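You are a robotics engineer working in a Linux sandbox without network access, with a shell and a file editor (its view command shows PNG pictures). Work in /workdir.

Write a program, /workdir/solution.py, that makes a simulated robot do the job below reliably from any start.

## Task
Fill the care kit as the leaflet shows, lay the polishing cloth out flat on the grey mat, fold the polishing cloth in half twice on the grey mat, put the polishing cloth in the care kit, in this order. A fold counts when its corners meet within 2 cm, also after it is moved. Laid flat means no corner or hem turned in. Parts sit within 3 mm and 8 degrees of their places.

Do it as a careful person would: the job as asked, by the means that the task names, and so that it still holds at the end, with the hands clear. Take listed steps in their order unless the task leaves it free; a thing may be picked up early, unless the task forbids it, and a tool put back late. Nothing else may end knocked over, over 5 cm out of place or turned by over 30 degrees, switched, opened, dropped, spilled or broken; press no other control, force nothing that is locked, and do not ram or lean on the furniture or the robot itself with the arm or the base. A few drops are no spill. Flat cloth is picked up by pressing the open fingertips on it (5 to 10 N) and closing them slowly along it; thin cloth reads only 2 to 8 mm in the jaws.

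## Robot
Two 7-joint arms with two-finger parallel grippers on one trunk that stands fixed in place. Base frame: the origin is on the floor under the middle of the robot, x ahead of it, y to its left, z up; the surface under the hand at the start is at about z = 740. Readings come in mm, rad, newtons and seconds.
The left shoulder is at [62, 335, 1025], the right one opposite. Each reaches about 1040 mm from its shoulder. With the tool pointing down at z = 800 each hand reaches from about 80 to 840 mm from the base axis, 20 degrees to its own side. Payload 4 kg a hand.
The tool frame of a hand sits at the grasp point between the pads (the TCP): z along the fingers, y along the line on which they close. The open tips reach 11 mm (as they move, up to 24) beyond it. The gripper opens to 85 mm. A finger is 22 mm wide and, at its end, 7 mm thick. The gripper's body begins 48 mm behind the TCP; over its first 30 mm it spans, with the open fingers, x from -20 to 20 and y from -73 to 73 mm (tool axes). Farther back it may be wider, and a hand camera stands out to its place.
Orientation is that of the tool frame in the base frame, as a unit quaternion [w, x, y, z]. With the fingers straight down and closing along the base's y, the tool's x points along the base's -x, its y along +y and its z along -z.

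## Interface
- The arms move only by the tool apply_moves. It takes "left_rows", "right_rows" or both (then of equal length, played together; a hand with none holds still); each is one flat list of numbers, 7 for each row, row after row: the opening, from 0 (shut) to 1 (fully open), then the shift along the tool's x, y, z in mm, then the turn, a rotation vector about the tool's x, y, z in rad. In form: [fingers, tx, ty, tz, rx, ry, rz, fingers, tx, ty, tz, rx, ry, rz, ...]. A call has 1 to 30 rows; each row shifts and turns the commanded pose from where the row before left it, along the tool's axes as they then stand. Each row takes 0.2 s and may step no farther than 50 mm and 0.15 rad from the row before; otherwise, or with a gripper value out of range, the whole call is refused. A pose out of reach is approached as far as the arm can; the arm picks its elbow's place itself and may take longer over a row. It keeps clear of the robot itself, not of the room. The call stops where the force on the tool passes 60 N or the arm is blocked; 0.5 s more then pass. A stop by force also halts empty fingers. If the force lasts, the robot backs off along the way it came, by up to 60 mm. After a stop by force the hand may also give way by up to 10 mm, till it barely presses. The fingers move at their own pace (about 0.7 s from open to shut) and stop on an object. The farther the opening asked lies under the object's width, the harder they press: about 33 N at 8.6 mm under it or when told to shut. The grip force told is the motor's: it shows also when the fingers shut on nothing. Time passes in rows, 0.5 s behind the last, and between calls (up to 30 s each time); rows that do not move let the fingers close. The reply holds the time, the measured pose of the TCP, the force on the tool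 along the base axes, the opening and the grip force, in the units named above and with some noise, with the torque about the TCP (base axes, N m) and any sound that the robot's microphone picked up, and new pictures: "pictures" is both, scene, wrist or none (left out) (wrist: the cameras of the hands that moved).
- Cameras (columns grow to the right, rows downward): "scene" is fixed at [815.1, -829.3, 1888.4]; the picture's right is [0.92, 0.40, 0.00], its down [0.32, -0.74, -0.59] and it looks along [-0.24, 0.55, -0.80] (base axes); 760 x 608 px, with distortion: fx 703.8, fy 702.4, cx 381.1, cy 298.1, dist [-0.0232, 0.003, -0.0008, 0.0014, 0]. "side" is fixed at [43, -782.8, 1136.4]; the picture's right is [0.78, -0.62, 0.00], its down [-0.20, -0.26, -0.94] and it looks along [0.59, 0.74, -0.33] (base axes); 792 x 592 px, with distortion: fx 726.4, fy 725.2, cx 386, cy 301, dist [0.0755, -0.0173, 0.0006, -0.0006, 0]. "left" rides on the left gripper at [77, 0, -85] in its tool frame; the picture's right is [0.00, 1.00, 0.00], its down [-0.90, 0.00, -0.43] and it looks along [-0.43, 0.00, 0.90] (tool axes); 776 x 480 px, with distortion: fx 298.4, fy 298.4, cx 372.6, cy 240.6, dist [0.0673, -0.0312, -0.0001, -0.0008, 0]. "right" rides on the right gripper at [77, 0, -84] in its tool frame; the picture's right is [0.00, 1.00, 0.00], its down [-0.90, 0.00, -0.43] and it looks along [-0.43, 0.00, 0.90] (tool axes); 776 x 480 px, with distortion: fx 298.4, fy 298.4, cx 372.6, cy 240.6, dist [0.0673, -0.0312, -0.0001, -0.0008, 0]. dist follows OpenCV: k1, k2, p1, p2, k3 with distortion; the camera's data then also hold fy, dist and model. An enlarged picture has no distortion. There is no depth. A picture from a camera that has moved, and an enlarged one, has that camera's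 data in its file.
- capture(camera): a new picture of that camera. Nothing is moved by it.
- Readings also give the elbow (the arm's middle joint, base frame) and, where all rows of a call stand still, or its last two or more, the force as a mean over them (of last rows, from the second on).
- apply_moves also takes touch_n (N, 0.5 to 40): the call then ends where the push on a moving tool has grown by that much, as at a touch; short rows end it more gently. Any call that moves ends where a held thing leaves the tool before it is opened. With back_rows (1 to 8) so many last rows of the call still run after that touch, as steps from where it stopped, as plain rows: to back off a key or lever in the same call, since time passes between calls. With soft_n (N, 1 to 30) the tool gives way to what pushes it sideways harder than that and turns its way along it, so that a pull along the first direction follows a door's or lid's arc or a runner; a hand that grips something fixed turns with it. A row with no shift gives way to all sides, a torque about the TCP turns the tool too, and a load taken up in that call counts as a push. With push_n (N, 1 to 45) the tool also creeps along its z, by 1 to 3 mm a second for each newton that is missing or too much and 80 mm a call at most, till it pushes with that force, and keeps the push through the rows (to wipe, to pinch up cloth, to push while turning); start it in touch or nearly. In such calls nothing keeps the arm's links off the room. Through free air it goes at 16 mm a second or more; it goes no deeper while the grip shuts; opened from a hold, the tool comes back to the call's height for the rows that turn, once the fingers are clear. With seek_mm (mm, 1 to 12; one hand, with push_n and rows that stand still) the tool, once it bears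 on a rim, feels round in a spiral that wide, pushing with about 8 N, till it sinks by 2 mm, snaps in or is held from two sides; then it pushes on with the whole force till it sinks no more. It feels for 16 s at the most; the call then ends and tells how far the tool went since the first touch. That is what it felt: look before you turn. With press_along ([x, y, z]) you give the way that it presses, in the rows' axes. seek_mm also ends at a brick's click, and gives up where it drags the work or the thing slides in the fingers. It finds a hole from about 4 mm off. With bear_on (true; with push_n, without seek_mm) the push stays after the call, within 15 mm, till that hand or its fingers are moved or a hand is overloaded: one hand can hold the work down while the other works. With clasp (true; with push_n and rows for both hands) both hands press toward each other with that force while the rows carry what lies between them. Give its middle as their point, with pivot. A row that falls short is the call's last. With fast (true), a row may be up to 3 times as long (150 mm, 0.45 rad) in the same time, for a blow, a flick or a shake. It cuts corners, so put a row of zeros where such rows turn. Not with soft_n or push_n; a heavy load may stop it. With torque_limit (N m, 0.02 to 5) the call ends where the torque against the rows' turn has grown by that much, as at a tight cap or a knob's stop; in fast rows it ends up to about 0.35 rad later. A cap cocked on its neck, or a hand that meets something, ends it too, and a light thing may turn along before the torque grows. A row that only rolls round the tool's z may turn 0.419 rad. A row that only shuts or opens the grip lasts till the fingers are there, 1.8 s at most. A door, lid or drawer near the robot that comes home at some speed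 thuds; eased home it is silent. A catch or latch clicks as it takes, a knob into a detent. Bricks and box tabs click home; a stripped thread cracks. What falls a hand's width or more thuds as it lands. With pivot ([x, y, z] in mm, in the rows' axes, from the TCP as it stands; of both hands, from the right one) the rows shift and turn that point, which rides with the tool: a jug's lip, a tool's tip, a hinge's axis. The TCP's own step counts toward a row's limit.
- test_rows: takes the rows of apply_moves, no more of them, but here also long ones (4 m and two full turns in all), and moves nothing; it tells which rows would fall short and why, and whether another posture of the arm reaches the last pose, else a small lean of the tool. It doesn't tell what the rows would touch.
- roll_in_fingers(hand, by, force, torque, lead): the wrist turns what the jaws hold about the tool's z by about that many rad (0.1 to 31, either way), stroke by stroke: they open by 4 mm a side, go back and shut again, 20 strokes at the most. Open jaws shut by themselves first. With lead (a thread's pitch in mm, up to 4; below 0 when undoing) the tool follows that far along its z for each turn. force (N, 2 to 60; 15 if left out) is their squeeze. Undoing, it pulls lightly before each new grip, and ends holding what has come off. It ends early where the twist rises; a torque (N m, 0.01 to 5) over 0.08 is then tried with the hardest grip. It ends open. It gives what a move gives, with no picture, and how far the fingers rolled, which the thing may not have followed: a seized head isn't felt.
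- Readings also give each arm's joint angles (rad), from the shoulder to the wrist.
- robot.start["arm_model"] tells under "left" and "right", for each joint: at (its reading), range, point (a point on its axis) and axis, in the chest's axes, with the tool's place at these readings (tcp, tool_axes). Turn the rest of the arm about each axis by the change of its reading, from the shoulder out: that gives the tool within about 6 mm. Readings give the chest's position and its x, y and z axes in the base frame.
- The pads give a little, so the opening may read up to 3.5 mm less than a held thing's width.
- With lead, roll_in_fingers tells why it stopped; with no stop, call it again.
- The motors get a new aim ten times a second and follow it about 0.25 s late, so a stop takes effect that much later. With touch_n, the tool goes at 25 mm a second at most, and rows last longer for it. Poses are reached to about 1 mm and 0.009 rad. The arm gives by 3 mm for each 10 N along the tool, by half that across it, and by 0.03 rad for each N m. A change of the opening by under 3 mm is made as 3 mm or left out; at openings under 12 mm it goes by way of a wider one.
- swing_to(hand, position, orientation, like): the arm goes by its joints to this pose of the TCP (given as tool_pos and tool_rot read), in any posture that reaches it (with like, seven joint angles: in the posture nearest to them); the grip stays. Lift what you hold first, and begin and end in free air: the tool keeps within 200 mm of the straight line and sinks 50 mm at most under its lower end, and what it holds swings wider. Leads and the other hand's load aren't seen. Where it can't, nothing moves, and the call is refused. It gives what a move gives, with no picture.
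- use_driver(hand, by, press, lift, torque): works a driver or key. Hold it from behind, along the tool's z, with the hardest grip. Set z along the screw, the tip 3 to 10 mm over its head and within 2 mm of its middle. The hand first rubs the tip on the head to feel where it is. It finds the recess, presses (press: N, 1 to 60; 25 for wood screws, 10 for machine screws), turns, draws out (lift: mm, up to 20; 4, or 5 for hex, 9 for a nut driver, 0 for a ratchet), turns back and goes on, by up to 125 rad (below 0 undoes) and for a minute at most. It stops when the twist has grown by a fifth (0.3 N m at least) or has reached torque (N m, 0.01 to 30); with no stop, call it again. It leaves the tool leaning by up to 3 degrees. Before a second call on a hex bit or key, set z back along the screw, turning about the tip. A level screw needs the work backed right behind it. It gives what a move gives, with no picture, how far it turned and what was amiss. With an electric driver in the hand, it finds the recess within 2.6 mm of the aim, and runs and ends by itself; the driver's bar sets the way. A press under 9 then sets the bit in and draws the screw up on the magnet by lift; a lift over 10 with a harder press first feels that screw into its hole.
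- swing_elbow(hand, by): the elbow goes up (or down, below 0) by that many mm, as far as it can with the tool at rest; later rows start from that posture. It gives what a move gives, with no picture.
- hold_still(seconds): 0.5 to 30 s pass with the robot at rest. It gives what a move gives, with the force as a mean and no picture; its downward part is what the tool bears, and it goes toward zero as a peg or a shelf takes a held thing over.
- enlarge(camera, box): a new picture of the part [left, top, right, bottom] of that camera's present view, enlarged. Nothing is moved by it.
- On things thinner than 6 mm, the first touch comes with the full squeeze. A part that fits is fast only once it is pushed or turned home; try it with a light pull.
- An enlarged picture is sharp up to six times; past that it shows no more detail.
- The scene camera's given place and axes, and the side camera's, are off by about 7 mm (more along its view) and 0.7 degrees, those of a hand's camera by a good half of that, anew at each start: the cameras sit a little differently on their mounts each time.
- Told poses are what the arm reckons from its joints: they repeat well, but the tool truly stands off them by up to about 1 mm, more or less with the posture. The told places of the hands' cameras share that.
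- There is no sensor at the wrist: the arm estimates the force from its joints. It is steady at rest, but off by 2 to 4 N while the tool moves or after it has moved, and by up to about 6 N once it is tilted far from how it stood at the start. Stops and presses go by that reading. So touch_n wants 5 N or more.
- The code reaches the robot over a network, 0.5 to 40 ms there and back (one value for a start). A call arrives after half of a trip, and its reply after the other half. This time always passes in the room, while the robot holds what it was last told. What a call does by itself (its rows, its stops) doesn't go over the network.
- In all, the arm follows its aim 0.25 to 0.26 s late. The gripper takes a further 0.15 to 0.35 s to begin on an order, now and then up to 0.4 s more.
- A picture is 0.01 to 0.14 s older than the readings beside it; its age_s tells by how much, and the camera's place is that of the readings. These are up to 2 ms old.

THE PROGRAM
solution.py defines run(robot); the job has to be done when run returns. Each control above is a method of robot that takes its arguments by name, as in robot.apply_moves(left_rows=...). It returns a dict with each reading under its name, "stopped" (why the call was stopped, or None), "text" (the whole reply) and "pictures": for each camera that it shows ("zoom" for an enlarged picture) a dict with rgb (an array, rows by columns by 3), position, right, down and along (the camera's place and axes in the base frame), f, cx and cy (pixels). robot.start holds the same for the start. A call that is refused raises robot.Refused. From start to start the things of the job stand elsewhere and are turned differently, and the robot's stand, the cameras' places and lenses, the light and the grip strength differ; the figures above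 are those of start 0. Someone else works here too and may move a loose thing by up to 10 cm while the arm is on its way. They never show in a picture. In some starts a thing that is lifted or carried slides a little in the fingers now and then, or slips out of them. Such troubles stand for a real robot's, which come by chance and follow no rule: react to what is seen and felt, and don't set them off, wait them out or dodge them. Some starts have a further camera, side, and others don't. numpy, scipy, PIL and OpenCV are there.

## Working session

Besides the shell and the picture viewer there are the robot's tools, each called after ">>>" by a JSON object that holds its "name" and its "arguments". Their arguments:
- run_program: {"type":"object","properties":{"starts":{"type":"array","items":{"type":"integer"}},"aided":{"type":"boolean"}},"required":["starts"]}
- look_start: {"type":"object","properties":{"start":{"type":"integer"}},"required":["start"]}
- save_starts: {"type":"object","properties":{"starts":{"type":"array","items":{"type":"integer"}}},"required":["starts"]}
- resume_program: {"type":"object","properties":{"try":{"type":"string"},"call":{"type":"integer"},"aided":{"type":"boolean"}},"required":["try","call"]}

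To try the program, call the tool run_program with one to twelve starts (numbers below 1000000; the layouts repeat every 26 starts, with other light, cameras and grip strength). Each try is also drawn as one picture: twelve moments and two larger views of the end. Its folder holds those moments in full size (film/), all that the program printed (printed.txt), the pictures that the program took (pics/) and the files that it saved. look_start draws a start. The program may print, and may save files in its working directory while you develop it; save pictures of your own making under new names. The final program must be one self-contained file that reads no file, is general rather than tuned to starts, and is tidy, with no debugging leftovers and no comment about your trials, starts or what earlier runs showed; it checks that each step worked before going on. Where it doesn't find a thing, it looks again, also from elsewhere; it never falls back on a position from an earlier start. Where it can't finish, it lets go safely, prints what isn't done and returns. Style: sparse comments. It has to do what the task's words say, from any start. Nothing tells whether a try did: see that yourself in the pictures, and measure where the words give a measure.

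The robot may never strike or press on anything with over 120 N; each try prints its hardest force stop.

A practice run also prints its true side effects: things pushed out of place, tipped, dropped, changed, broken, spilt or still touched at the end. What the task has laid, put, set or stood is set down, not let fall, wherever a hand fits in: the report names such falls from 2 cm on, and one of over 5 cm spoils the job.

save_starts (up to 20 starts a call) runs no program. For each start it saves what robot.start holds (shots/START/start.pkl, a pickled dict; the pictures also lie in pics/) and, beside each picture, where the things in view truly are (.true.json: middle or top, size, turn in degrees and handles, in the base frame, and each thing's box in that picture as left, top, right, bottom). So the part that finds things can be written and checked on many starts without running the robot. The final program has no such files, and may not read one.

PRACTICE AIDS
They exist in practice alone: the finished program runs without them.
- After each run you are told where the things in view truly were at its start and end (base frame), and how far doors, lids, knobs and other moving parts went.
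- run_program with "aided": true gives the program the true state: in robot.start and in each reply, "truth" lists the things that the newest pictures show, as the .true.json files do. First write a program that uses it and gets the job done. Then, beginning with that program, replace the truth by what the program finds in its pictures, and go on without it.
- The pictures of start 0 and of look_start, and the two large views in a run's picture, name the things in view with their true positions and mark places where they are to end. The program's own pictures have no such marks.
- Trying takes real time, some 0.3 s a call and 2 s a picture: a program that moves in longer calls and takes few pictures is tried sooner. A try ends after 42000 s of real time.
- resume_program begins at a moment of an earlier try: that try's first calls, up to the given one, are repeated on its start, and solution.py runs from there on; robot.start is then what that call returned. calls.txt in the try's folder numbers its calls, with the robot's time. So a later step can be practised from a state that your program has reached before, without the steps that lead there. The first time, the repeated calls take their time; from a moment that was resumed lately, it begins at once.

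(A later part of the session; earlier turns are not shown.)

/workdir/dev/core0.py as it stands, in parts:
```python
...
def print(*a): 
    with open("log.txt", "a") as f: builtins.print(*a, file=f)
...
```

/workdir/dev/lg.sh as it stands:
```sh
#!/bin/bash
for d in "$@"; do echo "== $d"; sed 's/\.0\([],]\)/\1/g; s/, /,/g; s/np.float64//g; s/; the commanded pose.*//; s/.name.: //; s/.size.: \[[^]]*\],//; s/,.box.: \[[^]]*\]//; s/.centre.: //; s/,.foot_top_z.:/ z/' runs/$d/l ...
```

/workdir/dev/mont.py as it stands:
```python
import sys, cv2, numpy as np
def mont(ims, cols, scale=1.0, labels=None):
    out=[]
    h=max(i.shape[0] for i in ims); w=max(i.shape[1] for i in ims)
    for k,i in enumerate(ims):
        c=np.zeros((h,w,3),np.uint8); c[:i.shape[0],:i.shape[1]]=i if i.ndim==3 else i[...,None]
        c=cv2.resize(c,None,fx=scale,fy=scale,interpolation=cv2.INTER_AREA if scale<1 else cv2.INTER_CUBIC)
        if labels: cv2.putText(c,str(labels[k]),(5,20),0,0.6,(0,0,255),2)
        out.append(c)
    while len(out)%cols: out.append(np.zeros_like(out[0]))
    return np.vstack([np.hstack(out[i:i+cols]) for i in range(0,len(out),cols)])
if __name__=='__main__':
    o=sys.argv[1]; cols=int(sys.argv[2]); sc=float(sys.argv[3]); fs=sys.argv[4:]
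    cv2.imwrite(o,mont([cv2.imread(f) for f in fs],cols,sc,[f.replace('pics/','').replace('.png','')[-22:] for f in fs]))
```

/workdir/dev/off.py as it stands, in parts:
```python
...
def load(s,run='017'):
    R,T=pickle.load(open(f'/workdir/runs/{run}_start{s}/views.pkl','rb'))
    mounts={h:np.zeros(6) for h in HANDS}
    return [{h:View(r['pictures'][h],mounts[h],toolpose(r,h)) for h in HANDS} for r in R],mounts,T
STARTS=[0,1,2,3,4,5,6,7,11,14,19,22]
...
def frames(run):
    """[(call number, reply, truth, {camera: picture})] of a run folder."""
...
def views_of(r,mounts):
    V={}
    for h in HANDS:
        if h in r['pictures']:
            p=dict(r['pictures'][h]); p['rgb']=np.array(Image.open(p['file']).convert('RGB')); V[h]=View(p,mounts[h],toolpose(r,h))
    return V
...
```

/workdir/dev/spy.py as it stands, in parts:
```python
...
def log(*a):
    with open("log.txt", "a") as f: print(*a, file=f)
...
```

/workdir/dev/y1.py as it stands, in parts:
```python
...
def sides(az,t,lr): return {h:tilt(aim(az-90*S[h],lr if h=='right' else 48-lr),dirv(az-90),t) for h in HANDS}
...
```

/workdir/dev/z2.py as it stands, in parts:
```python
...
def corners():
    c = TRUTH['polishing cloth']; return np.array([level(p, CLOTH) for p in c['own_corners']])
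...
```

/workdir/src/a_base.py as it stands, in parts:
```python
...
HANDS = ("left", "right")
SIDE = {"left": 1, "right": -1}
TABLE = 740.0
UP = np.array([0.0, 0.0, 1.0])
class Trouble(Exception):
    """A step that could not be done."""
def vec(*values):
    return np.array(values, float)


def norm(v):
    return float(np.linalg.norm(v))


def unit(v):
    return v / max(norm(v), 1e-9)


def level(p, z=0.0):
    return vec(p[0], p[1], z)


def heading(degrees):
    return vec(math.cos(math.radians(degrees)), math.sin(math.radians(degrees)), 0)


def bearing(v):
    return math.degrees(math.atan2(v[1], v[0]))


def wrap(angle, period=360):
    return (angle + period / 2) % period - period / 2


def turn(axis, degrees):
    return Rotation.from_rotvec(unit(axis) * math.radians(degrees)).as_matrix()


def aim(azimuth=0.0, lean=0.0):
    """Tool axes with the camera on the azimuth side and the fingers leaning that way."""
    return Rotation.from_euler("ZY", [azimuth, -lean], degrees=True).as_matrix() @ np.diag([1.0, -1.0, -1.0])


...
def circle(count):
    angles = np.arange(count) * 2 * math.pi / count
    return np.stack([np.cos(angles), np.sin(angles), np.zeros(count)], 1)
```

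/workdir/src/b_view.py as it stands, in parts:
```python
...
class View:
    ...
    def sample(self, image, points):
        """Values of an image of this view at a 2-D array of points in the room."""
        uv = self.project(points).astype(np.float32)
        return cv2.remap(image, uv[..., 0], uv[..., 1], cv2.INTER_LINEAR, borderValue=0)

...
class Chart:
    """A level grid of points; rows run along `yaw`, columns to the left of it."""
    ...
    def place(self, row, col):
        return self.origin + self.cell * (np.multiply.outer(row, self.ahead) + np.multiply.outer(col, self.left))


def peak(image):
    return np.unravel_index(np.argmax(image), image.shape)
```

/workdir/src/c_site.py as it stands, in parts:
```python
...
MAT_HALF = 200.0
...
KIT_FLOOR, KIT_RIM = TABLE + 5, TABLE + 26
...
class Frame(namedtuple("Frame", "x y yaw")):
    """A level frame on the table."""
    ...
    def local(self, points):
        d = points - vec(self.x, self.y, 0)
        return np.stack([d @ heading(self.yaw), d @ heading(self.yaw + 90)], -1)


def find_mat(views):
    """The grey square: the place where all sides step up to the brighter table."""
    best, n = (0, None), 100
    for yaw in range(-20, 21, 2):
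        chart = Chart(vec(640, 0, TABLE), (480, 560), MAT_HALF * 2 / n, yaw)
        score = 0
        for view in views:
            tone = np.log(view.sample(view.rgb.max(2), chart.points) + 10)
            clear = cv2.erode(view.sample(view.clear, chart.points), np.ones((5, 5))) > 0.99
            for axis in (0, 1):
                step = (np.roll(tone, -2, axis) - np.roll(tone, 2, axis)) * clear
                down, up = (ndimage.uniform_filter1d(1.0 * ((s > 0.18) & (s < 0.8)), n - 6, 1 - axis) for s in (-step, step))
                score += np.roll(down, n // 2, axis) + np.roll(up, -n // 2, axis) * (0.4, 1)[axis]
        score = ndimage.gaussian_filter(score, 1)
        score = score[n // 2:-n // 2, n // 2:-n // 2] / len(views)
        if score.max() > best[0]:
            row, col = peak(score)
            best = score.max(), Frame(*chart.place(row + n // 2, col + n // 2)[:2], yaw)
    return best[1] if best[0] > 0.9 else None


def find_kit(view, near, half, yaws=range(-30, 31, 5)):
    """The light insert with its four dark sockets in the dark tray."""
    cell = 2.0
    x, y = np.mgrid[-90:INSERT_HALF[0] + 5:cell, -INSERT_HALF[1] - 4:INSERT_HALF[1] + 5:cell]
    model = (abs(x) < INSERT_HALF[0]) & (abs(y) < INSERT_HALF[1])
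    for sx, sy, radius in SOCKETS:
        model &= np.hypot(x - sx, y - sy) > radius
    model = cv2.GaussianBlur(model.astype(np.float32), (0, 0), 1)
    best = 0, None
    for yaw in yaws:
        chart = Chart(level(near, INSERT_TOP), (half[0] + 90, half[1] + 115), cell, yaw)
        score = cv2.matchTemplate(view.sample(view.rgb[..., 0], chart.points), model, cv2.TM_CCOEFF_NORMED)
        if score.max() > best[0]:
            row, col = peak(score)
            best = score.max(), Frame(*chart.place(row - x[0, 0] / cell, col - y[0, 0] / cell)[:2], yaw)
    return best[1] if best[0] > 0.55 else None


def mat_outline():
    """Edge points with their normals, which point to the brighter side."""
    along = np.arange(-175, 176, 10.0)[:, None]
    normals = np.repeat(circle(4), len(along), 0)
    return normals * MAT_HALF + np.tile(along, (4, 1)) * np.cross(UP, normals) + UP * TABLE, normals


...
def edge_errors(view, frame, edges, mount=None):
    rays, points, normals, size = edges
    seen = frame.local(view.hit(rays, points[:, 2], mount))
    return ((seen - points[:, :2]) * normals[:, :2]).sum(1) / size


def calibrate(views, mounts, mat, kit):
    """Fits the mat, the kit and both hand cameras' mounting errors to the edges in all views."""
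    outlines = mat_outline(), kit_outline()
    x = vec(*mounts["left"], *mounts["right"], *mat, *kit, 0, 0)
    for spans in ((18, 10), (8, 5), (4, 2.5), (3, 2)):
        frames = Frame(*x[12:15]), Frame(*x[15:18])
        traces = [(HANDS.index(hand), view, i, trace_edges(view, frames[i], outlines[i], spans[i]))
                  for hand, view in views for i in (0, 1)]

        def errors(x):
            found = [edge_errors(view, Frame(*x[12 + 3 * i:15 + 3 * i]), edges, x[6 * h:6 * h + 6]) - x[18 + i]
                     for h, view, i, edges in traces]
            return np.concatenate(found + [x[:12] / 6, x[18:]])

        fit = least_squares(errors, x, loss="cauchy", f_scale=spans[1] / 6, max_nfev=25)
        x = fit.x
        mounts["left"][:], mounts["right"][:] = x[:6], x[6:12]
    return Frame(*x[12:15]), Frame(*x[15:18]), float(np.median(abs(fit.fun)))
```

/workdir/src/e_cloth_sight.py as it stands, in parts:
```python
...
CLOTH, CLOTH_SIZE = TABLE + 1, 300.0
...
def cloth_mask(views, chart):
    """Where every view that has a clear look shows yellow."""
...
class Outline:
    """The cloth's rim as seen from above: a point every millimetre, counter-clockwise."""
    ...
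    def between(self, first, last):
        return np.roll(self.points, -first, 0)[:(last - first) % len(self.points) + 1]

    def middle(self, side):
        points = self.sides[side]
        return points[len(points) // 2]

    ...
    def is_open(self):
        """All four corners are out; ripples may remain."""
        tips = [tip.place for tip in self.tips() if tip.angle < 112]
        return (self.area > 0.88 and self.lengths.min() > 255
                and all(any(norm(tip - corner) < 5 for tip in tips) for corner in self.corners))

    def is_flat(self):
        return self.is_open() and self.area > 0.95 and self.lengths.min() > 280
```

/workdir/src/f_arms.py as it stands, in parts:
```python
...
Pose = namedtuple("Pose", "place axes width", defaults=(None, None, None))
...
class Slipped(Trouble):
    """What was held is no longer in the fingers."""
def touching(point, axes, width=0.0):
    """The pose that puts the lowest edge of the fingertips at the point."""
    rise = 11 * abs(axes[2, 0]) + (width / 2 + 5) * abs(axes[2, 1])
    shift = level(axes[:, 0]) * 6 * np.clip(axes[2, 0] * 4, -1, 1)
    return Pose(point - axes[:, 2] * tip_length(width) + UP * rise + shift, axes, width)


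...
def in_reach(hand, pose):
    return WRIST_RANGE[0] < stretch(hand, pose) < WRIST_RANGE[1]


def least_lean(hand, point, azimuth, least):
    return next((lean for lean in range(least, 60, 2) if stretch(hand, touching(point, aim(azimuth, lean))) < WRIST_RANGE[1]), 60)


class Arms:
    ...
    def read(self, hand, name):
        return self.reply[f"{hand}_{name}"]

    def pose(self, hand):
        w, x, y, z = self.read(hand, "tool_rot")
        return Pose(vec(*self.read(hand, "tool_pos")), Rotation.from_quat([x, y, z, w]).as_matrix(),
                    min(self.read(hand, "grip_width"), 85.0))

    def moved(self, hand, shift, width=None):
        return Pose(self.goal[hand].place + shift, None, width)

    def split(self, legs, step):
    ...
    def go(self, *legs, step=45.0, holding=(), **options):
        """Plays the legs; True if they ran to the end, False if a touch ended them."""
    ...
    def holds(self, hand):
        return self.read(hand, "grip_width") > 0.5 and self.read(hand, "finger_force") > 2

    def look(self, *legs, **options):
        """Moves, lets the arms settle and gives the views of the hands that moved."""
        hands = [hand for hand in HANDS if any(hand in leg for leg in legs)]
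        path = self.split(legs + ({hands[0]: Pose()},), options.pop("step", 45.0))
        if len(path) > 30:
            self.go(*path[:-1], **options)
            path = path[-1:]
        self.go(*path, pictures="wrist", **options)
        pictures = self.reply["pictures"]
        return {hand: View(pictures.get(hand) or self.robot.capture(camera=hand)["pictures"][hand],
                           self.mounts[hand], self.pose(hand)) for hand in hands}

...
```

```bash
cd /workdir && python3 - <<'E'
import re
p='src/e_cloth_sight.py'; s=open(p).read()
s=s.replace("self.area > 0.88 and","self.area > 0.86 and").replace("self.area > 0.95 and self.lengths.min() > 280","self.area > 0.92 and self.lengths.min() > 277")
open(p,'w').write(s)
p='src/f_arms.py'; s=open(p).read()
s=s.replace('''        return self.read(hand, "grip_width") > 0.5 and self.read(hand, "finger_force") > 2''','''        return self.read(hand, "grip_width") > 0.5''')
open(p,'w').write(s)
E
cat > src/h_cloth.py <<'E'
# ---------------------------------------------------------------- handling the cloth

def abreast(points, azimuth, tilt=0.0, width=0.0):
    """Both hands leaning toward each other, closing along the azimuth, tilted that way too."""
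    return {hand: touching(point, turn(heading(azimuth - 90), tilt) @ aim(azimuth - 90 * SIDE[hand], 24 + 2 * SIDE[hand]), width)
            for hand, point in points.items()}


def either_side(centre, azimuth, half):
    return {hand: centre + heading(azimuth + 90) * SIDE[hand] * half for hand in HANDS}


class Folder:
    """A fold is made by pinching both ends of its line, lifting, and drawing the hanging halves down flat."""

    CORNER_PINCH = 38

    def __init__(self, arms, mat, kit):
        self.arms, self.mat, self.kit = arms, mat, kit
        self.chance = np.random.default_rng(0)

    def look(self, *legs):
        above = {hand: Pose(self.mat.at(-120, SIDE[hand] * 110, TABLE + 260), aim(0, 25), 85) for hand in HANDS}
        return Outline(self.arms.look(*legs, above).values(), self.mat.at(z=CLOTH + 1))

    def aside(self, hand):
        return {hand: Pose(self.mat.at(-110, SIDE[hand] * 430, TABLE + 260), aim(0, 20), 85)}

    def lifted(self, height, hands=HANDS):
        return {hand: self.arms.moved(hand, UP * height) for hand in hands}

    def pinch(self, grip, width, *approach, press=3.2):
        """Presses the open tips on the cloth and shuts them slowly; grip(height, opening) gives the poses."""
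        arms, hands = self.arms, list(grip(0, 0))
        closing = np.linspace(width, 13, int((width - 13) / 6) + 1)[1:]
        arms.go(*approach, grip(14, width))
        arms.go(*(grip(z, width) for z in (5, 0, -press, -press)), *(grip(-press, w) for w in closing), grip(-2, 0), grip(-2, 0))
        return all(arms.holds(hand) for hand in hands)

    def unpinch(self, grip, width):
        """Opens the tips on the cloth, which smooths the pleat out again."""
        openings = [0, 0, *np.linspace(0, width, int(width / 10) + 1)[1:], width, width]
        self.arms.go(*(grip(-1.4, w) for w in openings), *(grip(z, width) for z in (4, 13, 31)))

    # Laying flat

    def corner_grip(self, hand, tip, sense):
        """Pinch point, closing direction and tool axes at a tip, or None where the hand can't work."""
        edge = bearing(tip.inward) + 25 * sense
        point = tip.place + heading(edge) * 31.5 + heading(edge - 90 * sense) * 12
        x, y = self.mat.local(point)
        azimuth = wrap(edge + 90 * SIDE[hand])
        lean = least_lean(hand, point + UP * 40, azimuth, 20 if x > 110 else 10)
        axes = aim(azimuth, lean)
        if abs(azimuth) > 80 or lean > 50 or not (-215 < x < 175 and -175 < y < 330 and in_reach(hand, touching(point, axes))):
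            return None
        return point, heading(edge), axes

    def best_edge(self, cloth):
        """The two tips most likely to be neighbouring corners that the hands can take side by side."""
        best, tips = (4.0, None), cloth.tips()
        for first in tips:
            for last in tips:
                rim = len(cloth.between(first.index, last.index))
                way = last.place - first.place
                if not (rim < 345 and norm(way) > 190 and abs(way[1]) > 0.55 * norm(way)):
                    continue
                sense = int(np.sign(way[1]))
                ends = dict(zip(HANDS, (last, first)[::sense]))
                grips = {hand: self.corner_grip(hand, ends[hand], sense * SIDE[hand]) for hand in HANDS}
                passed = sum(tip.angle < 110 for tip in tips if 0 < (tip.index - first.index) % len(cloth.points) < rim - 1)
                doubt = (abs(rim - 290) / 25 + abs(way[0]) / 150 + passed
                         + sum(max(0, abs(tip.angle - 90) - 8) for tip in ends.values()) / 20)
                if all(grips.values()) and doubt < best[0]:
                    best = doubt, grips
        return best[1]

    def spread(self, grips):
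        """Lifts the cloth by one edge, pulls that taut and draws the cloth down over the mat."""
        arms, mat, width = self.arms, self.mat, self.CORNER_PINCH
        span = norm(grips["left"][0] - grips["right"][0])
        drift = np.clip((span - 200) / 2 / width, 0, 0.5)

        def grip(z, w):
            return {hand: touching(point + edge * drift * (width - w) + UP * z, axes, w) for hand, (point, edge, axes) in grips.items()}

        def apart(x, z, half, lean=20, w=0):
            return {hand: touching(mat.at(x, SIDE[hand] * half, TABLE + z), aim(mat.yaw, lean), w) for hand in HANDS}

        if not self.pinch(grip, width, grip(100, width)):
            raise Slipped("a corner was missed")
        half = min(span / 2, 94)
        arms.go(self.lifted(40), apart(-70, 220, half - 4), apart(-170, 305, half), {**apart(-170, 305, half), "rows": 3}, holding=HANDS)
        slack = arms.tension()
        while half < 118 and arms.tension() - slack < 3:
            half += 3
            arms.go(apart(-170, 305, half), {**apart(-170, 305, half), "rows": 2}, holding=HANDS)
        lean = max(least_lean(hand, mat.at(120, SIDE[hand] * (half + 25), TABLE + 30), mat.yaw, 20) for hand in HANDS)
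        arms.go(apart(-165, 275, half), apart(-60, 170, half), apart(40, 70, half), apart(95, 16, half, lean),
                {**apart(120, 6, half, lean), "step": 10}, step=35, holding=HANDS)
        self.unpinch(lambda z, w: apart(120, z, half + w / 2, lean, w), width + 12)

    def tug(self, left, right, outward):
        """Pulls two neighbouring corners apart and outward with the shut fingertips."""
        across, lack = unit(left - right), max(0, CLOTH_SIZE + 1 - norm(left - right))
        out = np.cross(across, UP) * np.sign(outward)
        points = {hand: corner - out * 9 - across * SIDE[hand] * 11 for hand, corner in zip(HANDS, (left, right))}
        axes = {hand: aim(0, least_lean(hand, points[hand] + out * 15 + UP * 30, 0, 12)) for hand in HANDS}

        def at(share, z):
            return {hand: touching(points[hand] + (across * SIDE[hand] * lack / 2 + out * abs(outward)) * share + UP * z, axes[hand], 0)
                    for hand in HANDS}

        self.arms.go(at(0, 25), {**at(0, -1.8), "step": 9}, at(0, -1.8), {**at(1, -1.8), "rows": 5}, at(1, -1.8), {**at(1, 25), "step": 10})

    def trail(self, hand):
        """Lets the cloth hang from one hand and draws it down along the mat's diagonal."""
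        arms, other = self.arms, HANDS[hand == "left"]
        end, way = self.mat.at(105, SIDE[hand] * 115, CLOTH), heading(SIDE[hand] * 45)
        azimuth = -SIDE[hand] * 30

        def at(back, z, w=0):
            point = end - way * (back - w / 2) + UP * z
            return {hand: touching(point, aim(azimuth, least_lean(hand, level(point, CLOTH + max(z, 40)), azimuth, 15 + int(z / 16))), w)}

        high = max(arms.goal[hand].place[2], TABLE + 200)
        arms.go({other: Pose(level(arms.goal[other].place, high))}, self.aside(other))
        arms.go({hand: Pose(level(arms.goal[hand].place, high))}, at(340, 330), at(380, 410), {**at(380, 410), "rows": 3},
                at(250, 270), at(60, 65), at(20, 16), {**at(0, 5), "step": 10}, step=35, holding=[hand])
        self.unpinch(lambda z, w: at(0, z, w), self.CORNER_PINCH + 8)

    def shake_out(self, cloth):
        """Hangs the cloth from one tip, which undoes its folds."""
        options = [(hand, grip) for tip in cloth.tips() for hand in HANDS for sense in (1, -1)
                   for grip in [self.corner_grip(hand, tip, sense)] if grip]
        x, y = self.kit.local(cloth.centre)
        if y < 115:
            hand, point = "right", self.kit.at(np.clip(x, -220, -85), np.clip(y, -55, 55), KIT_FLOOR + 2)
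            axes = aim(self.kit.yaw, 10)
        elif options:
            hand, (point, _, axes) = options[self.chance.integers(len(options))]
        else:
            hand, point = "left", cloth.centre
            axes = aim(0, least_lean(hand, point + UP * 40, 0, 20))

        def grip(z, w):
            return {hand: touching(point + UP * z, axes, w)}

        width = self.CORNER_PINCH - self.chance.integers(12)
        self.arms.go(self.aside(HANDS[hand == "left"]))
        if not self.pinch(grip, width, grip(120, width)):
            raise Slipped("the cloth was missed")
        self.trail(hand)

    def put_down(self):
        """After a mishap: lays down whatever still hangs in a hand."""
        arms = self.arms
        held = [hand for hand in HANDS if arms.goal[hand].width < 1 and arms.holds(hand)]
        arms.go({hand: Pose(width=20) for hand in HANDS if hand not in held[:1]}, {hand: Pose() for hand in HANDS})
        if held:
            self.trail(held[0])
        arms.go(self.lifted(60))

    def flatten(self, rounds=14):
        """Gives the outline of the cloth once it lies flat on the mat."""
        cloth, before = self.look(), 0.0
        for _ in range(rounds):
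            try:
                grips = self.best_edge(cloth)
                if grips and (cloth.area > before + 0.04 or cloth.is_open()):
                    before = cloth.area
                    self.spread(grips)
                else:
                    before = 0.0
                    self.shake_out(cloth)
            except Slipped:
                before = 0.0
                self.put_down()
            cloth = self.look()
            if not (cloth.is_open() and abs(self.mat.local(cloth.corners)).max() < MAT_HALF):
                continue
            self.tug(cloth.corners[0], cloth.corners[3], 12)
            cloth = self.look()
            if cloth.is_open() and cloth.lengths[1] < 292:
                self.tug(cloth.corners[1], cloth.corners[2], -3)
                cloth = self.look()
            if cloth.is_flat():
                return cloth
        raise Trouble("the cloth would not lie flat")

    # Folding

    def lay(self, grip, length, lead):
        """Draws the hanging fold down; grip(distance from the end, height, share of the way) gives the poses."""
        self.arms.go(grip(length + lead, length + 6, 0), grip(length - 4, length - 24, 0.2), grip(length / 2 + 2, 0.43 * length, 0.55),
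                     grip(15, 10, 1), {**grip(0, 4, 1), "step": 10}, step=25, holding=HANDS)

        def opened(back, z):
            return {hand: pose._replace(width=14) for hand, pose in grip(back, z, 1).items()}

        self.arms.go({**opened(0, 8), "rows": 3}, {**opened(-34, 24), "step": 12}, opened(-20, 120))

    def lay_square(self, end, azimuth, half, length, lead, most_tilt, clearance):
        way = heading(azimuth)

        def tilts(centre):
            return [tilt for tilt in range(0, 56, 2) if all(
                in_reach(*item) for item in abreast(either_side(centre, azimuth, half), azimuth, tilt).items())] or [30]

        first = min(tilts(end + way * (length + lead) + UP * (length + clearance)))
        last = min(most_tilt, max(tilts(end - way * 34 + UP * 20)))

        def grip(back, z, share):
            return abreast(either_side(end + way * back + UP * z, azimuth, half), azimuth, first + (last - first) * share)

        self.arms.go(grip(length + lead, length + clearance, 0), step=30, holding=HANDS)
        self.lay(grip, length, lead)

    def fold_once(self, cloth, width=36):
        """Gives the outline of the strip."""
        arms, mat = self.arms, self.mat
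        near, far = cloth.middle(1), cloth.middle(3)
        way = unit(far - near)
        points = {"left": far - way * 13, "right": near + way * 13}
        leans = {"left": least_lean("left", points["left"] + UP * 100, bearing(way), 10), "right": 5}

        def grip(z, w):
            return {hand: touching(points[hand] + UP * z, aim(bearing(way), leans[hand]), w) for hand in HANDS}

        beside = {hand: pose._replace(place=pose.place + vec(0, SIDE[hand] * 100, 0)) for hand, pose in grip(140, width).items()}
        if not self.pinch(grip, width, beside, grip(60, width)):
            raise Slipped("an edge was missed")
        half, drag = norm(points["left"] - points["right"]) / 2, -70
        end = vec(mat.x - 50, np.clip(70, mat.y - 5, mat.y + 120), CLOTH)
        tilts = {"left": (25, 42), "right": (0, 32)}

        def hang(back, z, share):
            return {hand: touching(point, turn(heading(drag - 90), np.interp(share, (0, 1), tilts[hand])) @ aim(drag + 90, leans[hand]))
                    for hand, point in either_side(end + heading(drag) * back + UP * z, drag, half).items()}

        arms.go(self.lifted(110), hang(182, 150, 0), step=35, holding=HANDS)
        self.lay(hang, 132, 50)
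        return self.look({hand: arms.moved(hand, vec(0, SIDE[hand] * 80, 40)) for hand in HANDS})

    def overhang(self, views, point, azimuth):
        """How far the strip reaches ahead of and behind a point on its open side."""
        chart = Chart(point + heading(azimuth + 90) * 8, (190, 26), 1.0, azimuth)
        rows = np.flatnonzero(cloth_mask(views, chart).sum(1) > 3)
        return (rows[-1] - 190, 190 - rows[0]) if len(rows) else (0, 0)

    def fold_twice(self, strip, widths=(50, 56, 46, 52)):
        """Gives the outline of the square."""
        arms, mat = self.arms, self.mat
        for width in widths:
            folded, free = strip.middle(0), strip.middle(2)
            azimuth = bearing(folded - free) - 90
            points = {"left": folded - unit(folded - free) * 12 + UP, "right": free + unit(folded - free) * 16 + UP}

            def grip(z, w):
                return abreast({hand: point + UP * z for hand, point in points.items()}, azimuth, 0, w)

            held = self.pinch(grip, width, grip(70, width))
            reach = self.overhang([arms.look({"right": Pose()})["right"]], points["right"], azimuth)
            if held and (width == widths[-1] or self.sound_pinch(reach, width)):
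                break
            self.unpinch(grip, width + 8)
            strip = self.look(self.lifted(60))
        else:
            raise Slipped("the strip was missed")
        length = (CLOTH_SIZE - width) / 2
        arms.go(self.lifted(length), step=30, holding=HANDS)
        end = vec(np.clip(575, mat.x - 60, mat.x - 20), np.clip(0, mat.y - 90, mat.y + 90), CLOTH)
        self.lay_square(end, 0, norm(points["left"] - points["right"]) / 2, length, 48, 44, 22)
        return self.look()

    def sound_pinch(self, reach, width):
        """Both layers have come along evenly, and no lump keeps the jaws from closing on the inner one."""
        return (max(reach) < (CLOTH_SIZE - width) / 2 + 16 and abs(reach[0] - reach[1]) < 14
                and self.arms.read("right", "grip_width") < 5.6)

    def stow(self, square, pin=46, half=61):
        """One finger pins the square while the other ploughs its folded edge up against it."""
        arms, kit, width = self.arms, self.kit, pin + 14
        edge = square.sides[1][20:-20]
        azimuth = bearing(edge[-1] - edge[0]) + 90
        way, across = heading(azimuth), heading(azimuth + 90)
        close = square.points[(square.points - edge.mean(0)) @ way < pin] @ across
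        apex = edge.mean(0) + across * ((close.min() + close.max()) / 2 - edge.mean(0) @ across)

        def grip(z, w):
            tilt = min(14, math.degrees(math.asin(3 / max(w, 3))))
            return abreast(either_side(apex + way * (pin - w / 2) + UP * z, azimuth, half), azimuth, tilt, w)

        if not self.pinch(grip, width, abreast(either_side(apex + UP * 110, azimuth, half + 25), azimuth, 0, width), grip(35, width)):
            raise Slipped("the folded cloth was missed")
        length = CLOTH_SIZE / 2 - pin
        arms.go({hand: arms.moved(hand, vec(40, 0, length + 42)) for hand in HANDS}, step=30, holding=HANDS)
        self.lay_square(kit.at(-190, 0, KIT_FLOOR + 1), kit.yaw, half, length, 25, 28, 45)
        arms.go(self.lifted(60), {**self.aside("left"), "right": Pose(kit.at(-215, 0, TABLE + 200), aim(kit.yaw, 25), 85)})
        return Outline([arms.look({"right": Pose()})["right"]], kit.at(-150, 0, KIT_FLOOR + 4))


E
cat >> src/f_arms.py <<'E'
E
python3 - <<'E'
p='/workdir/src/f_arms.py'; s=open(p).read()
s=s.replace('''    def look(self, *legs, **options):''','''    def tension(self):
        return (self.read("right", "contact_force")[1] - self.read("left", "contact_force")[1]) / 2

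    def look(self, *legs, **options):''')
open(p,'w').write(s)
E
grep -n "arms.goal\|resync" src/f_arms.py | head; bash dev/lg.sh 018_start3 | head -20
```

```text
81:    def resync(self, hands, exact):
98:                self.resync(batch[0], "now the measured" in self.reply["text"])
== 018_start3
cal Frame(x=(717.812605163996),y=(-17.737070244343137),yaw=(0.18455808801629742)) Frame(x=(806.5788430153843),y=(-331.96949115941743),yaw=(0.1512860353411518)) 0.10351674489661744 {'left': array([ 0.7
left plan 17.0 25.602537628541057
[5] t=19.1 lookA | l p=[651.2,197.3,875.5] F=[-1.4,-1.7,1.8] w=85.1 gf=0.0
[7] t=22.0 down | l p=[715.5,237.4,791.5] F=[0.4,-1.4,0.8] w=44.1 gf=0.1
[8] t=23.9 shut | l p=[715.5,237.5,791.6] F=[0.4,-1.5,0.8] w=27.9 gf=23.2
   cleaner bottle [721. 241. 740.] [721,241,776]
    <11> stopped in row 2 (left hand): the force on the tool changed by as much as was asked
[11] t=29.0 set | l p=[580.8,152.3,791.2] F=[-1.6,-1.8,3] w=27.9 gf=23.0
  relay [587.3 151.8 740. ] {'cleaner bottle',[588,152,776],'yaw': 117,'tilt': 0 z [740,812]}
[14] t=36.5 lookA | r p=[525.8,95.5,873.5] F=[0.7,2.4,0.7] w=85.1 gf=0.1
[16] t=39.4 down | r p=[581.6,146.2,789.4] F=[1.3,1.5,0.3] w=44.5 gf=0.1
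[17] t=41.5 shut | r p=[581.7,146.1,789.3] F=[1.4,1.6,0.3] w=27.6 gf=20.2
   cleaner bottle [588. 152. 740.] [588,152,776]
  held {'cleaner bottle',[735,-252,847],'yaw': 124,'tilt': 0 z [810,883]} [ 730.2 -258.   860.6]
[20] t=49.6 over | r p=[799.6,-258.5,812.8] F=[1,1.9,-0.8] w=27.6 gf=20.5
  over [ 806.4 -250.5  760. ] [805,-252,799] 0
    <21> the right tool went since the first touch: [-0.3,0.2,-0.3]
[21] t=68.1 seek | r p=[800,-258.3,794.3] F=[4.6,-2.1,8.7] w=27.6 gf=20.6
  depth [-0.2 -0.4 -1.3]
```

```bash
cd /workdir && cat > dev/t5.py <<'E'
exec(open('/workdir/dev/off.py').read())
from mont import mont
ims=[]
for s in STARTS:
    V,M,T=load(s); t0=time.time(); m=find_mat(list(V[0].values())); print(s,m and np.round(m,1),T['grey mat_top']['top'],'%.1f'%(time.time()-t0))
    if s in(3,1):
        for h in HANDS: ims.append(V[0][h].rgb.astype(np.uint8)[...,::-1])
cv2.imwrite('/workdir/view/a.png',mont(ims,2,1.0))
E
cd dev && python3 t5.py
```

```text
0 [616. -60.   0.] [615.0, -60.0, 740.0] 1.3
1 [716.  -8.   0.] [715.0, -10.0, 740.0] 1.0
2 [664. -12.   0.] [665.0, -10.0, 740.0] 1.1
3 [720. -32.   0.] [715.0, -10.0, 740.0] 1.0
4 [612.  40.   0.] [615.0, 40.0, 740.0] 1.0
5 [616.  48.   0.] [615.0, 40.0, 740.0] 1.0
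6 [616.  -8.   0.] [615.0, -10.0, 740.0] 1.0
7 [568. -56.   0.] [565.0, -60.0, 740.0] 1.0
11 [664.  44.   0.] [665.0, 40.0, 740.0] 1.0
14 [563.3  94.7  -2. ] [565.0, 90.0, 740.0] 1.0
19 [664.  88.   0.] [665.0, 90.0, 740.0] 1.0
22 [668. -12.   0.] [665.0, -10.0, 740.0] 1.2
```

View /workdir/view/a.png

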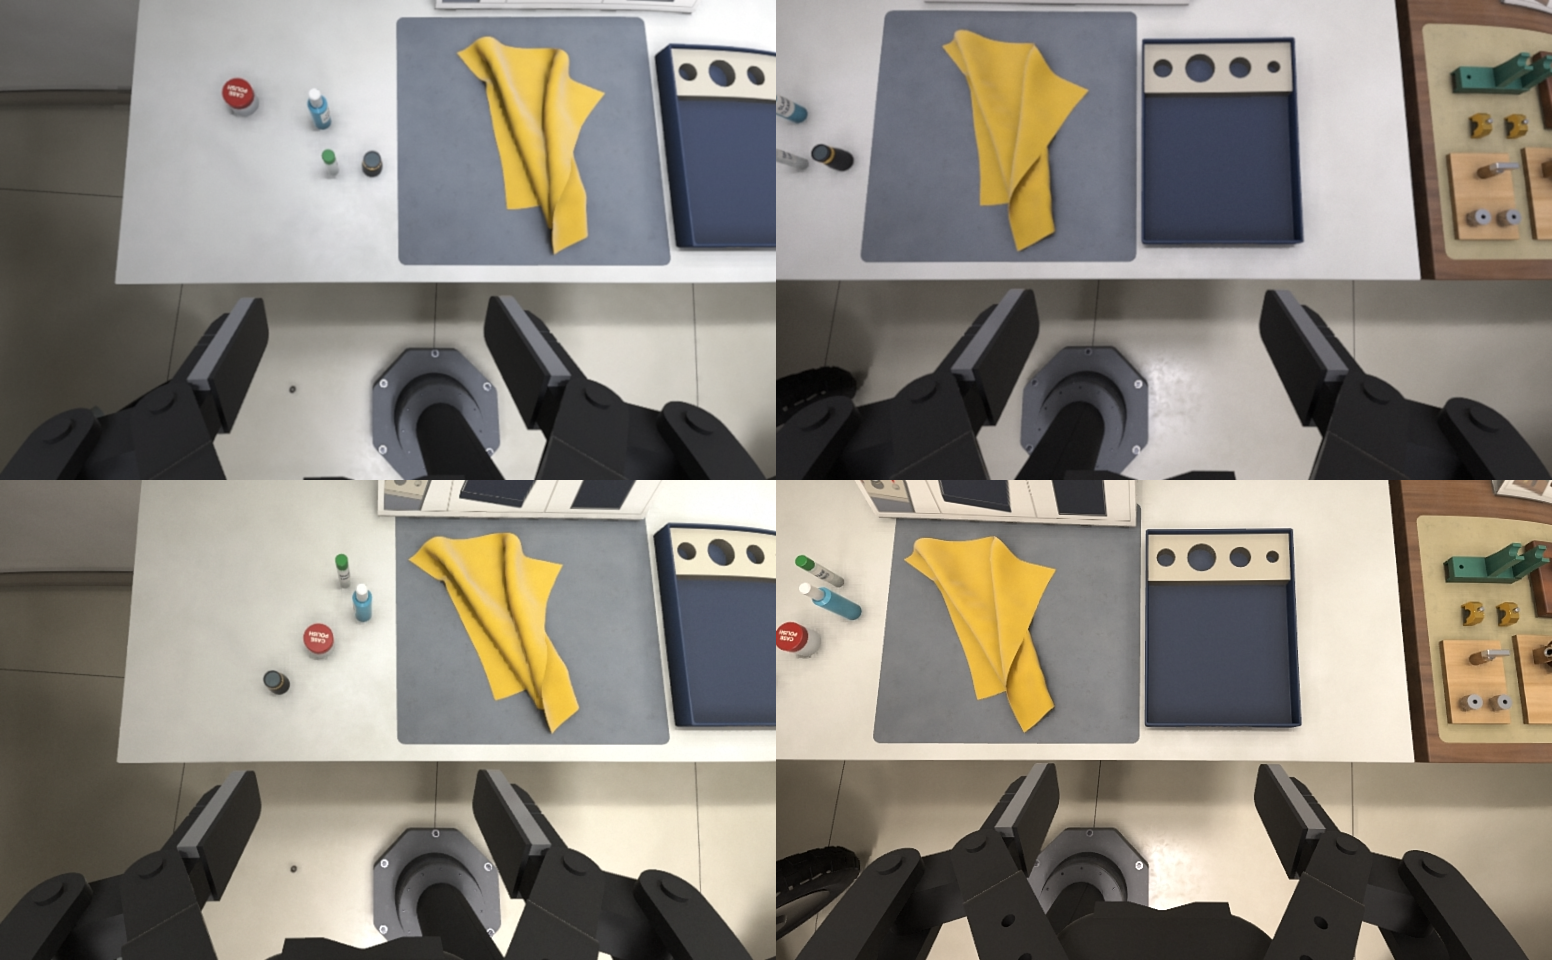

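```bash
cd /workdir && python3 - <<'E'
p='src/c_site.py'; s=open(p).read()
old=s[s.index("def find_mat"):s.index("def find_kit")]
new='''def find_mat(views):
    """The grey square: the place where all sides step up to the brighter table."""
    best, n = (0, None), 100
    for yaw in range(-20, 21, 2):
        chart = Chart(vec(640, 0, TABLE), (480, 560), MAT_HALF * 2 / n, yaw)
        score = 0
        for view in views:
            tone = np.log(view.sample(view.rgb.max(2), chart.points) + 10)
            clear = cv2.erode(view.sample(view.clear, chart.points), np.ones((5, 5))) > 0.99
            for axis in (0, 1):
                step = (np.roll(tone, -2, axis) - np.roll(tone, 2, axis)) * clear
                down, up = (ndimage.uniform_filter1d(1.0 * ((s > 0.18) & (s < 0.8)), n - 6, 1 - axis) for s in (-step, step))
                score += np.roll(down, n // 2, axis) + np.roll(up, -n // 2, axis) * (0.4, 1)[axis]
        score = ndimage.gaussian_filter(score, 1)
        score = score[n // 2:-n // 2, n // 2:-n // 2] / len(views)
        if score.max() > best[0]:
            row, col = peak(score)
            best = score.max(), Frame(*chart.place(row + n // 2, col + n // 2)[:2], yaw)
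    return best[1] if best[0] > 0.9 else None


'''
assert old==new
E
cat > dev/t5.py <<'E'
exec(open('/workdir/dev/off.py').read())
for s in (1,3,5,14):
    V,M,T=load(s); m=T['grey mat_top']['top']
    for h in HANDS:
        v=V[0][h]
        for name,c,d in (('left',vec(m[0]-100,m[1]+200,740),vec(0,1,0)),('right',vec(m[0]-100,m[1]-200,740),vec(0,-1,0)),('near',vec(m[0]-200,m[1]+100,740),vec(-1,0,0))):
            pts=c+d*np.arange(-16,33,4)[None,:,None]
            print(s,h,name,v.sample(v.rgb.max(2),pts)[0].astype(int))
E
cd dev && python3 t5.py
```

```text
1 left left [136 137 138 137 165 231 229 227 230 227 227 228 228]
1 left right [145 142 137 138 192 169  57  37  46  53  59  64  89]
1 left near [136 136 135 133 205 233 233 233 232 235 175  89  91]
1 right left [112 113 113 113 114 187 189 189 191 190 190 189 190]
1 right right [121 118 114 109 124 168 120  68  66  68  74  77  80]
1 right near [112 111 110 142 196 194 195 194 195 188  87  86  85]
3 left left [134 133 132 136 135 137 241 241 239 240 240 238 240]
3 left right [138 132 153 197 185  35  40  48  55  62  69 111 100]
3 left near [134 136 138 134 251 253 253 253 252 252 134 114 114]
3 right left [236 235 234 237 236 235 235 233 234 233 235 236 235]
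3 right right [131 126 123 121 119 116 201 181  94  67  71  77  81]
3 right near [121 121 119 244 239 238 239 240 241 118 122 122 123]
5 left left [133 133 133 134 133 220 241 238 238 238 238 240 240]
5 left right [133 133 125 194 169  62  37  45  52  58  69 101  94]
5 left near [131 131 130 126 229 239 235 235 234 237  94  59 110]
5 right left [115 115 116 117 115 117 115 184 201 197 198 200 200]
5 right right [118 113 104 173 108  52  59  67  73  77  80  81  81]
5 right near [112 113 113 114 108 198 196 196 196 192 190 142 143]
14 left left [107 110 109 106 113 114 209 206 204 207 205 208 206]
14 left right [107  98 160 157  97  23  33  41  48  80  77  75  76]
14 left near [ 87  86  87  89 174 176 177 176 172 179  33  21  22]
14 right left [101 103 125 189 191 192 190 194 191   0   0   0   0]
14 right right [102 104 100  91 119  50  35  61  61  67  69  73  74]
14 right near [ 80  79  81 108 156 159 158 158 163 129  89  40  42]
```

```bash
cd /workdir && python3 - <<'E'
p='src/c_site.py'; s=open(p).read()
s=s.replace("score = ndimage.gaussian_filter(score, 1)","score = ndimage.gaussian_filter(score, 2.5)").replace("best[0] > 0.9 else","best[0] > 0.7 else").replace("((18, 10), (8, 5), (4, 2.5), (3, 2))","((26, 10), (14, 7), (8, 5), (4, 2.5), (3, 2))")
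open(p,'w').write(s)
E
cat dev/t2.py; cat > dev/t5.py <<'E'
exec(open('/workdir/dev/off.py').read())
src=open('/workdir/src/c_site.py').read().replace("return best[1] if best[0] > 0.7","print('%.2f'%best[0],end=' '); return best[1] if best[0] > 0.7"); exec(src)
import glob
for run in sorted(glob.glob('/workdir/runs/018_*')):
    run=run.split('/')[-1]; M={h:np.zeros(6) for h in HANDS}; F=frames(run); T=F[0][2]; T=F[3][2]; m=T['grey mat_top']['top']; t0=time.time()
    V=[views_of(r,M) for k,r,_ in F[1:4]]
    mat=find_mat(list(V[0].values())); kit=find_kit(V[0]['right'],vec(700,-300,0),(250,250))
    a=np.array(mat)-[m[0],m[1],0]
    mat,kit,e=calibrate([i for v in V for i in v.items()],M,mat,kit)
    print(run,a,np.array(mat)-[m[0],m[1],0],np.array(kit)-[m[0]+92,m[1]-322,0],'%.2f %.1fs'%(e,time.time()-t0),M['left'],M['right'])
E
cd dev && python3 t5.py
```

```text
exec(open('/workdir/dev/off.py').read())
D=[]
for s in STARTS:
    V,m,T=load(s); M=vec(*T['grey mat_top']['top'])
    mat=Frame(M[0],M[1],0); kit=find_kit(V[0]['right'],vec(700,-300,0),(250,250))
    views=[(h,v[h]) for v in V for h in HANDS]
    mat,kit,e=calibrate(views,m,mat,kit)
    print(s,vec(*mat)-M*vec(1,1,0),vec(*kit)-M*vec(1,1,0),'%.2f'%e,m['right'],m['left'])
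    D.append((M,m,[(h,v,trace_edges(v,mat,mat_outline(),3),trace_edges(v,kit,kit_outline(),2)) for h,v in views]))
    if s in (2,14):
        for h,v,a,b in D[-1][2]:
            e=edge_errors(v,mat,a)*a[3]; k=np.round(np.arctan2(a[2][:,1],a[2][:,0])/(np.pi/2)).astype(int)%4
            print('   ',h,[('%.1f/%d'%(np.median(e[k==i]),(k==i).sum()) if (k==i).any() else '-') for i in range(4)], len(b[0]), '%.2f'%np.median(abs(edge_errors(v,kit,b))) if len(b[0]) else '')
1.32 018_start0 [1. 0. 0.] [-0.57 -0.39 -0.12] [-1.71  0.88 -0.17] 0.14 2.0s [-1.24  2.57 -1.81  0.73  2.01  0.75] [-2.51  3.33 -2.01  0.67  0.59  1.1 ]
1.71 018_start1 [1. 2. 0.] [ 0.21 -1.25  0.1 ] [-0.14 -0.39 -0.02] 0.15 1.9s [-2.1  -0.01  2.39  0.03  3.14  1.02] [ 0.13  1.26  2.65 -1.4   0.13 -0.33]
1.46 018_start11 [3. 0. 0.] [ 0.59  0.08 -0.3 ] [-1.29  0.06 -0.23] 0.14 1.8s [ 1.33  0.75  4.46 -0.41  1.04  0.98] [-0.44 -0.73 -4.14  1.77 -0.33 -1.08]
1.16 018_start14 [-1. -2.  0.] [ 2.81 -0.78 -0.33] [ 0.13 -0.55 -0.31] 0.11 1.8s [ 3.57 -5.98 -1.47 -2.07  1.95  1.24] [ 4.96 -1.21 -7.34 -0.61 -0.65  2.45]
1.36 018_start19 [-1. -2.  0.] [-0.02 -0.85  0.  ] [-0.39  0.01  0.08] 0.10 2.0s [-0.33  0.41 -1.58 -0.53 -0.74  1.38] [-0.54 -1.16 -3.59 -0.75  1.9  -0.75]
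1.41 018_start2 [-1. -6.  0.] [-0.19 -0.59  0.07] [-0.24  0.62  0.12] 0.10 2.0s [-2.85 -0.06 -6.13  0.93  0.47 -1.63] [ -1.49   0.09 -11.97  -3.     1.02   0.59]
1.26 018_start3 [  5. -18.   0.] [ 7.53 -0.46 -0.16] [-0.43 -0.43 -0.14] 0.10 2.2s [2.42 3.59 0.62 1.82 2.05 1.43] [ -2.19   3.3  -12.08   0.51  -1.92  -0.12]
1.32 018_start5 [1. 8. 0.] [ 0.07  0.11 -0.08] [-0.56  1.14 -0.03] 0.11 1.8s [ 3.31  0.43 -1.84  0.16  0.18 -1.12] [ 1.42 -0.04  6.82 -1.62  1.17  2.1 ]
1.43 018_start6 [1. 2. 0.] [ 0.48  0.87 -0.07] [ 0.31  0.78 -0.02] 0.15 1.7s [-1.79 -2.61  3.75 -0.15  1.54  0.91] [ -0.43   4.12 -10.08  -0.22   2.18   1.73]
1.25 018_start7 [3. 0. 0.] [0.66 0.58 0.11] [1.05 0.62 0.12] 0.11 1.8s [ 2.01  1.79  7.75 -1.46 -1.08 -1.72] [-1.3   0.07  1.95 -2.68  2.59  1.8 ]
```

```bash
cd /workdir && python3 - <<'E'
p='src/c_site.py'; s=open(p).read()
s=s.replace('''    """Edge points with their normals, which point to the brighter side."""
    along = np.arange(-175, 176, 10.0)[:, None]
    normals = np.repeat(circle(4), len(along), 0)
    return normals * MAT_HALF + np.tile(along, (4, 1)) * np.cross(UP, normals) + UP * TABLE, normals''','''    """Edge points with their normals, which point to the brighter side; the leaflet may hide the far edge."""
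    along = np.arange(-175, 176, 10.0)[:, None]
    normals = np.repeat(circle(4)[1:], len(along), 0)
    return normals * MAT_HALF + np.tile(along, (3, 1)) * np.cross(UP, normals) + UP * TABLE, normals''')
open(p,'w').write(s)
E
cd dev && python3 t5.py
```

```text
1.32 018_start0 [1. 0. 0.] [-1.13 -0.43 -0.07] [-1.68  1.02 -0.09] 0.13 2.1s [-0.04  2.71 -3.74  0.64  1.07  0.65] [-2.59  3.09 -2.06  0.37  0.69  0.67]
1.71 018_start1 [1. 2. 0.] [ 0.29 -1.2  -0.  ] [-0.09 -0.42 -0.02] 0.11 1.8s [-2.3   1.49  3.42  1.43  3.11  1.39] [ 0.11  1.01  2.46 -1.66  0.13 -0.28]
1.46 018_start11 [3. 0. 0.] [ 0.35  0.03 -0.32] [-1.31  0.09 -0.22] 0.13 1.9s [ 1.73  0.74  4.03 -0.44  0.79  0.96] [-0.45 -0.72 -4.05  1.78 -0.31 -1.17]
1.16 018_start14 [-1. -2.  0.] [  2.47 -10.05  -0.07] [ 0.13 -0.14 -0.06] 0.10 2.0s [ 5.18  0.77 -2.98  0.44  0.76 -0.59] [ 5.27 -1.35 -7.21 -0.75 -0.96  1.12]
1.36 018_start19 [-1. -2.  0.] [ 0.15 -0.87 -0.02] [-0.42 -0.02  0.06] 0.10 1.9s [-0.77  0.47 -0.89 -0.39 -0.41  1.47] [-0.53 -1.18 -3.52 -0.78  1.88 -0.64]
1.41 018_start2 [-1. -6.  0.] [ 0.14 -0.52  0.02] [-0.29  0.54  0.08] 0.10 1.8s [-3.73  0.42 -4.65  1.49  1.05 -1.42] [ -1.42   0.21 -11.8   -2.85   0.94   0.82]
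1.26 018_start3 [  5. -18.   0.] [51.63 -1.11 -0.11] [-0.45 -0.28 -0.03] 0.10 1.9s [2.71 2.31 1.74 1.29 2.44 1.46] [ -2.62   3.12 -11.98   0.3   -1.43  -0.58]
1.32 018_start5 [1. 8. 0.] [ 0.21  0.1  -0.09] [-0.59  1.12 -0.04] 0.11 1.8s [ 2.98  0.25 -1.36  0.05  0.46 -1.09] [ 1.44 -0.04  6.89 -1.61  1.15  2.19]
1.43 018_start6 [1. 2. 0.] [ 1.04  0.98 -0.16] [ 0.25  0.63 -0.11] 0.15 1.7s [-3.08 -1.28  5.62  1.23  2.24  1.33] [-0.35  4.3  -9.89  0.    2.06  2.21]
1.25 018_start7 [3. 0. 0.] [0.95 0.61 0.06] [1.03 0.59 0.1 ] 0.12 1.9s [ 0.54  2.61  9.12 -0.6  -0.01 -1.44] [-1.26  0.11  1.98 -2.62  2.54  1.89]
```

```bash
cd /workdir && cat > dev/t6.py <<'E'
exec(open('/workdir/dev/off.py').read())
src=open('/workdir/src/c_site.py').read().replace("        x = fit.x\n","        x = fit.x; print(spans,x[12:],fit.status,[(h,[(len(e[0][k]),np.median(edge_errors(v,Frame(*x[12:15]),e)[k]*e[3][k]).round(1).item()) if k.any() else 0 for k in [e[2]@d>.9 for d in circle(4)[1:]]]) for h,v,i,e in traces if i==0])\n"); exec(src)
for run in ('018_start3','018_start14'):
    M={h:np.zeros(6) for h in HANDS}; F=frames(run); T=F[3][2]; m=T['grey mat_top']['top']; t0=time.time()
    V=[views_of(r,M) for k,r,_ in F[1:4]]
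    mat=find_mat(list(V[0].values())); kit=find_kit(V[0]['right'],vec(700,-300,0),(250,250)); print(m,np.array(mat))
    mat,kit,e=calibrate([i for v in V for i in v.items()],M,mat,kit)
E
cd dev && python3 t6.py
```

```text
[715.0, -10.0, 740.0] [720. -28.   0.]
(26, 10) [ 722.95  -15.34    0.23  806.9  -332.52   -0.23    4.78   -0.1 ] 2 [(0, [(34, 11.3), (30, 5.5), (23, -13.8)]), (1, [(34, -13.4), (31, 2.9), (36, 0.7)]), (0, [(35, 9.7), (18, 9.8), 0]), (1, [0, 0, (25, 14.0)]), (0, [(35, 6.4), (30, 3.0), 0]), (1, [0, (12, -6.4), (32, 9.7)])]
(14, 7) [ 722.8   -15.42   -0.04  806.86 -332.54   -0.24    4.69    0.07] 2 [(0, [(33, 6.7), (36, 6.9), (33, -10.0)]), (1, [(34, 7.0), (36, 6.7), (36, -5.5)]), (0, [(34, 6.0), (22, 5.6), 0]), (1, [0, 0, (27, 5.0)]), (0, [(33, 5.9), (31, 5.5), 0]), (1, [0, (19, 8.4), (34, 4.7)])]
(8, 5) [ 723.24  -15.49   -0.02  806.93 -332.33   -0.14    4.94    0.11] 2 [(0, [(34, 5.5), (36, 7.4), (33, -6.1)]), (1, [(34, 7.3), (36, 7.1), (36, -5.6)]), (0, [(34, 6.0), (22, 5.6), 0]), (1, [0, 0, (30, 4.9)]), (0, [(33, 5.9), (31, 6.0), 0]), (1, [0, (8, 8.8), (35, 4.4)])]
(4, 2.5) [ 764.72  -13.68   -0.27  806.53 -332.34   -0.08    1.17    0.07] 2 [(0, [(5, 3.2), 0, 0]), (1, [0, 0, 0]), (0, [0, 0, 0]), (1, [0, 0, (5, 0.5)]), (0, [0, 0, 0]), (1, [0, 0, (8, 0.5)])]
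(3, 2) [ 766.63  -11.11   -0.11  806.55 -332.28   -0.03   -0.25    0.08] 2 [(0, [(31, -0.5), 0, (29, 0.3)]), (1, [(30, -0.0), (1, -0.5), (32, -0.7)]), (0, [0, 0, 0]), (1, [0, 0, (5, 4.0)]), (0, [(30, -1.1), 0, 0]), (1, [0, 0, (8, 3.6)])]
[565.0, 90.0, 740.0] [564.  88.   0.]
(26, 10) [ 570.84   84.58   -0.07  657.48 -233.38   -0.74    3.55   -0.14] 0 [(0, [(36, 10.9), (19, 3.8), (36, -14.0)]), (1, [(19, -0.8), (11, 2.9), (26, 3.9)]), (0, [(34, 4.6), (17, 8.8), (1, -7.1)]), (1, [0, 0, (22, 5.5)]), (0, [(33, 11.2), (28, -1.7), 0]), (1, [0, (10, 3.2), (32, 6.7)])]
(14, 7) [ 571.22   83.72   -0.2   657.26 -232.6    -0.32    4.18    0.09] 2 [(0, [(34, 5.8), (19, 6.4), (36, -3.2)]), (1, [(35, 8.0), (12, 1.0), (23, 2.2)]), (0, [(35, 5.2), (19, 4.5), (2, 3.4)]), (1, [0, 0, (27, 2.9)]), (0, [(33, 5.0), (29, 4.6), 0]), (1, [0, (15, 2.6), (36, 2.9)])]
(8, 5) [ 571.44   83.44   -0.27  657.19 -232.47   -0.27    4.45    0.09] 2 [(0, [(34, 6.5), (19, 6.9), (36, -4.0)]), (1, [(34, 6.7), (13, 4.2), (20, 1.1)]), (0, [(33, 5.3), (19, 5.2), (2, 2.3)]), (1, [0, 0, (29, 3.8)]), (0, [(33, 5.2), (29, 5.1), 0]), (1, [0, (16, 3.7), (36, 4.0)])]
(4, 2.5) [ 568.68   79.66   -0.35  657.07 -232.71   -0.39    0.47    0.08] 2 [(0, [0, 0, (32, -7.9)]), (1, [0, (14, 2.1), (26, 0.8)]), (0, [0, 0, (2, -2.3)]), (1, [0, 0, (20, 0.3)]), (0, [0, (9, 1.8), 0]), (1, [0, (17, 1.1), (32, 0.4)])]
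(3, 2) [ 567.47   79.95   -0.07  657.13 -232.14   -0.06    0.88    0.08] 2 [(0, [0, 0, 0]), (1, [0, (14, -0.9), (31, 0.7)]), (0, [0, (19, 1.8), (1, 1.5)]), (1, [0, 0, (20, 0.4)]), (0, [0, (29, 0.1), 0]), (1, [0, (17, -0.4), (23, 0.5)])]
```

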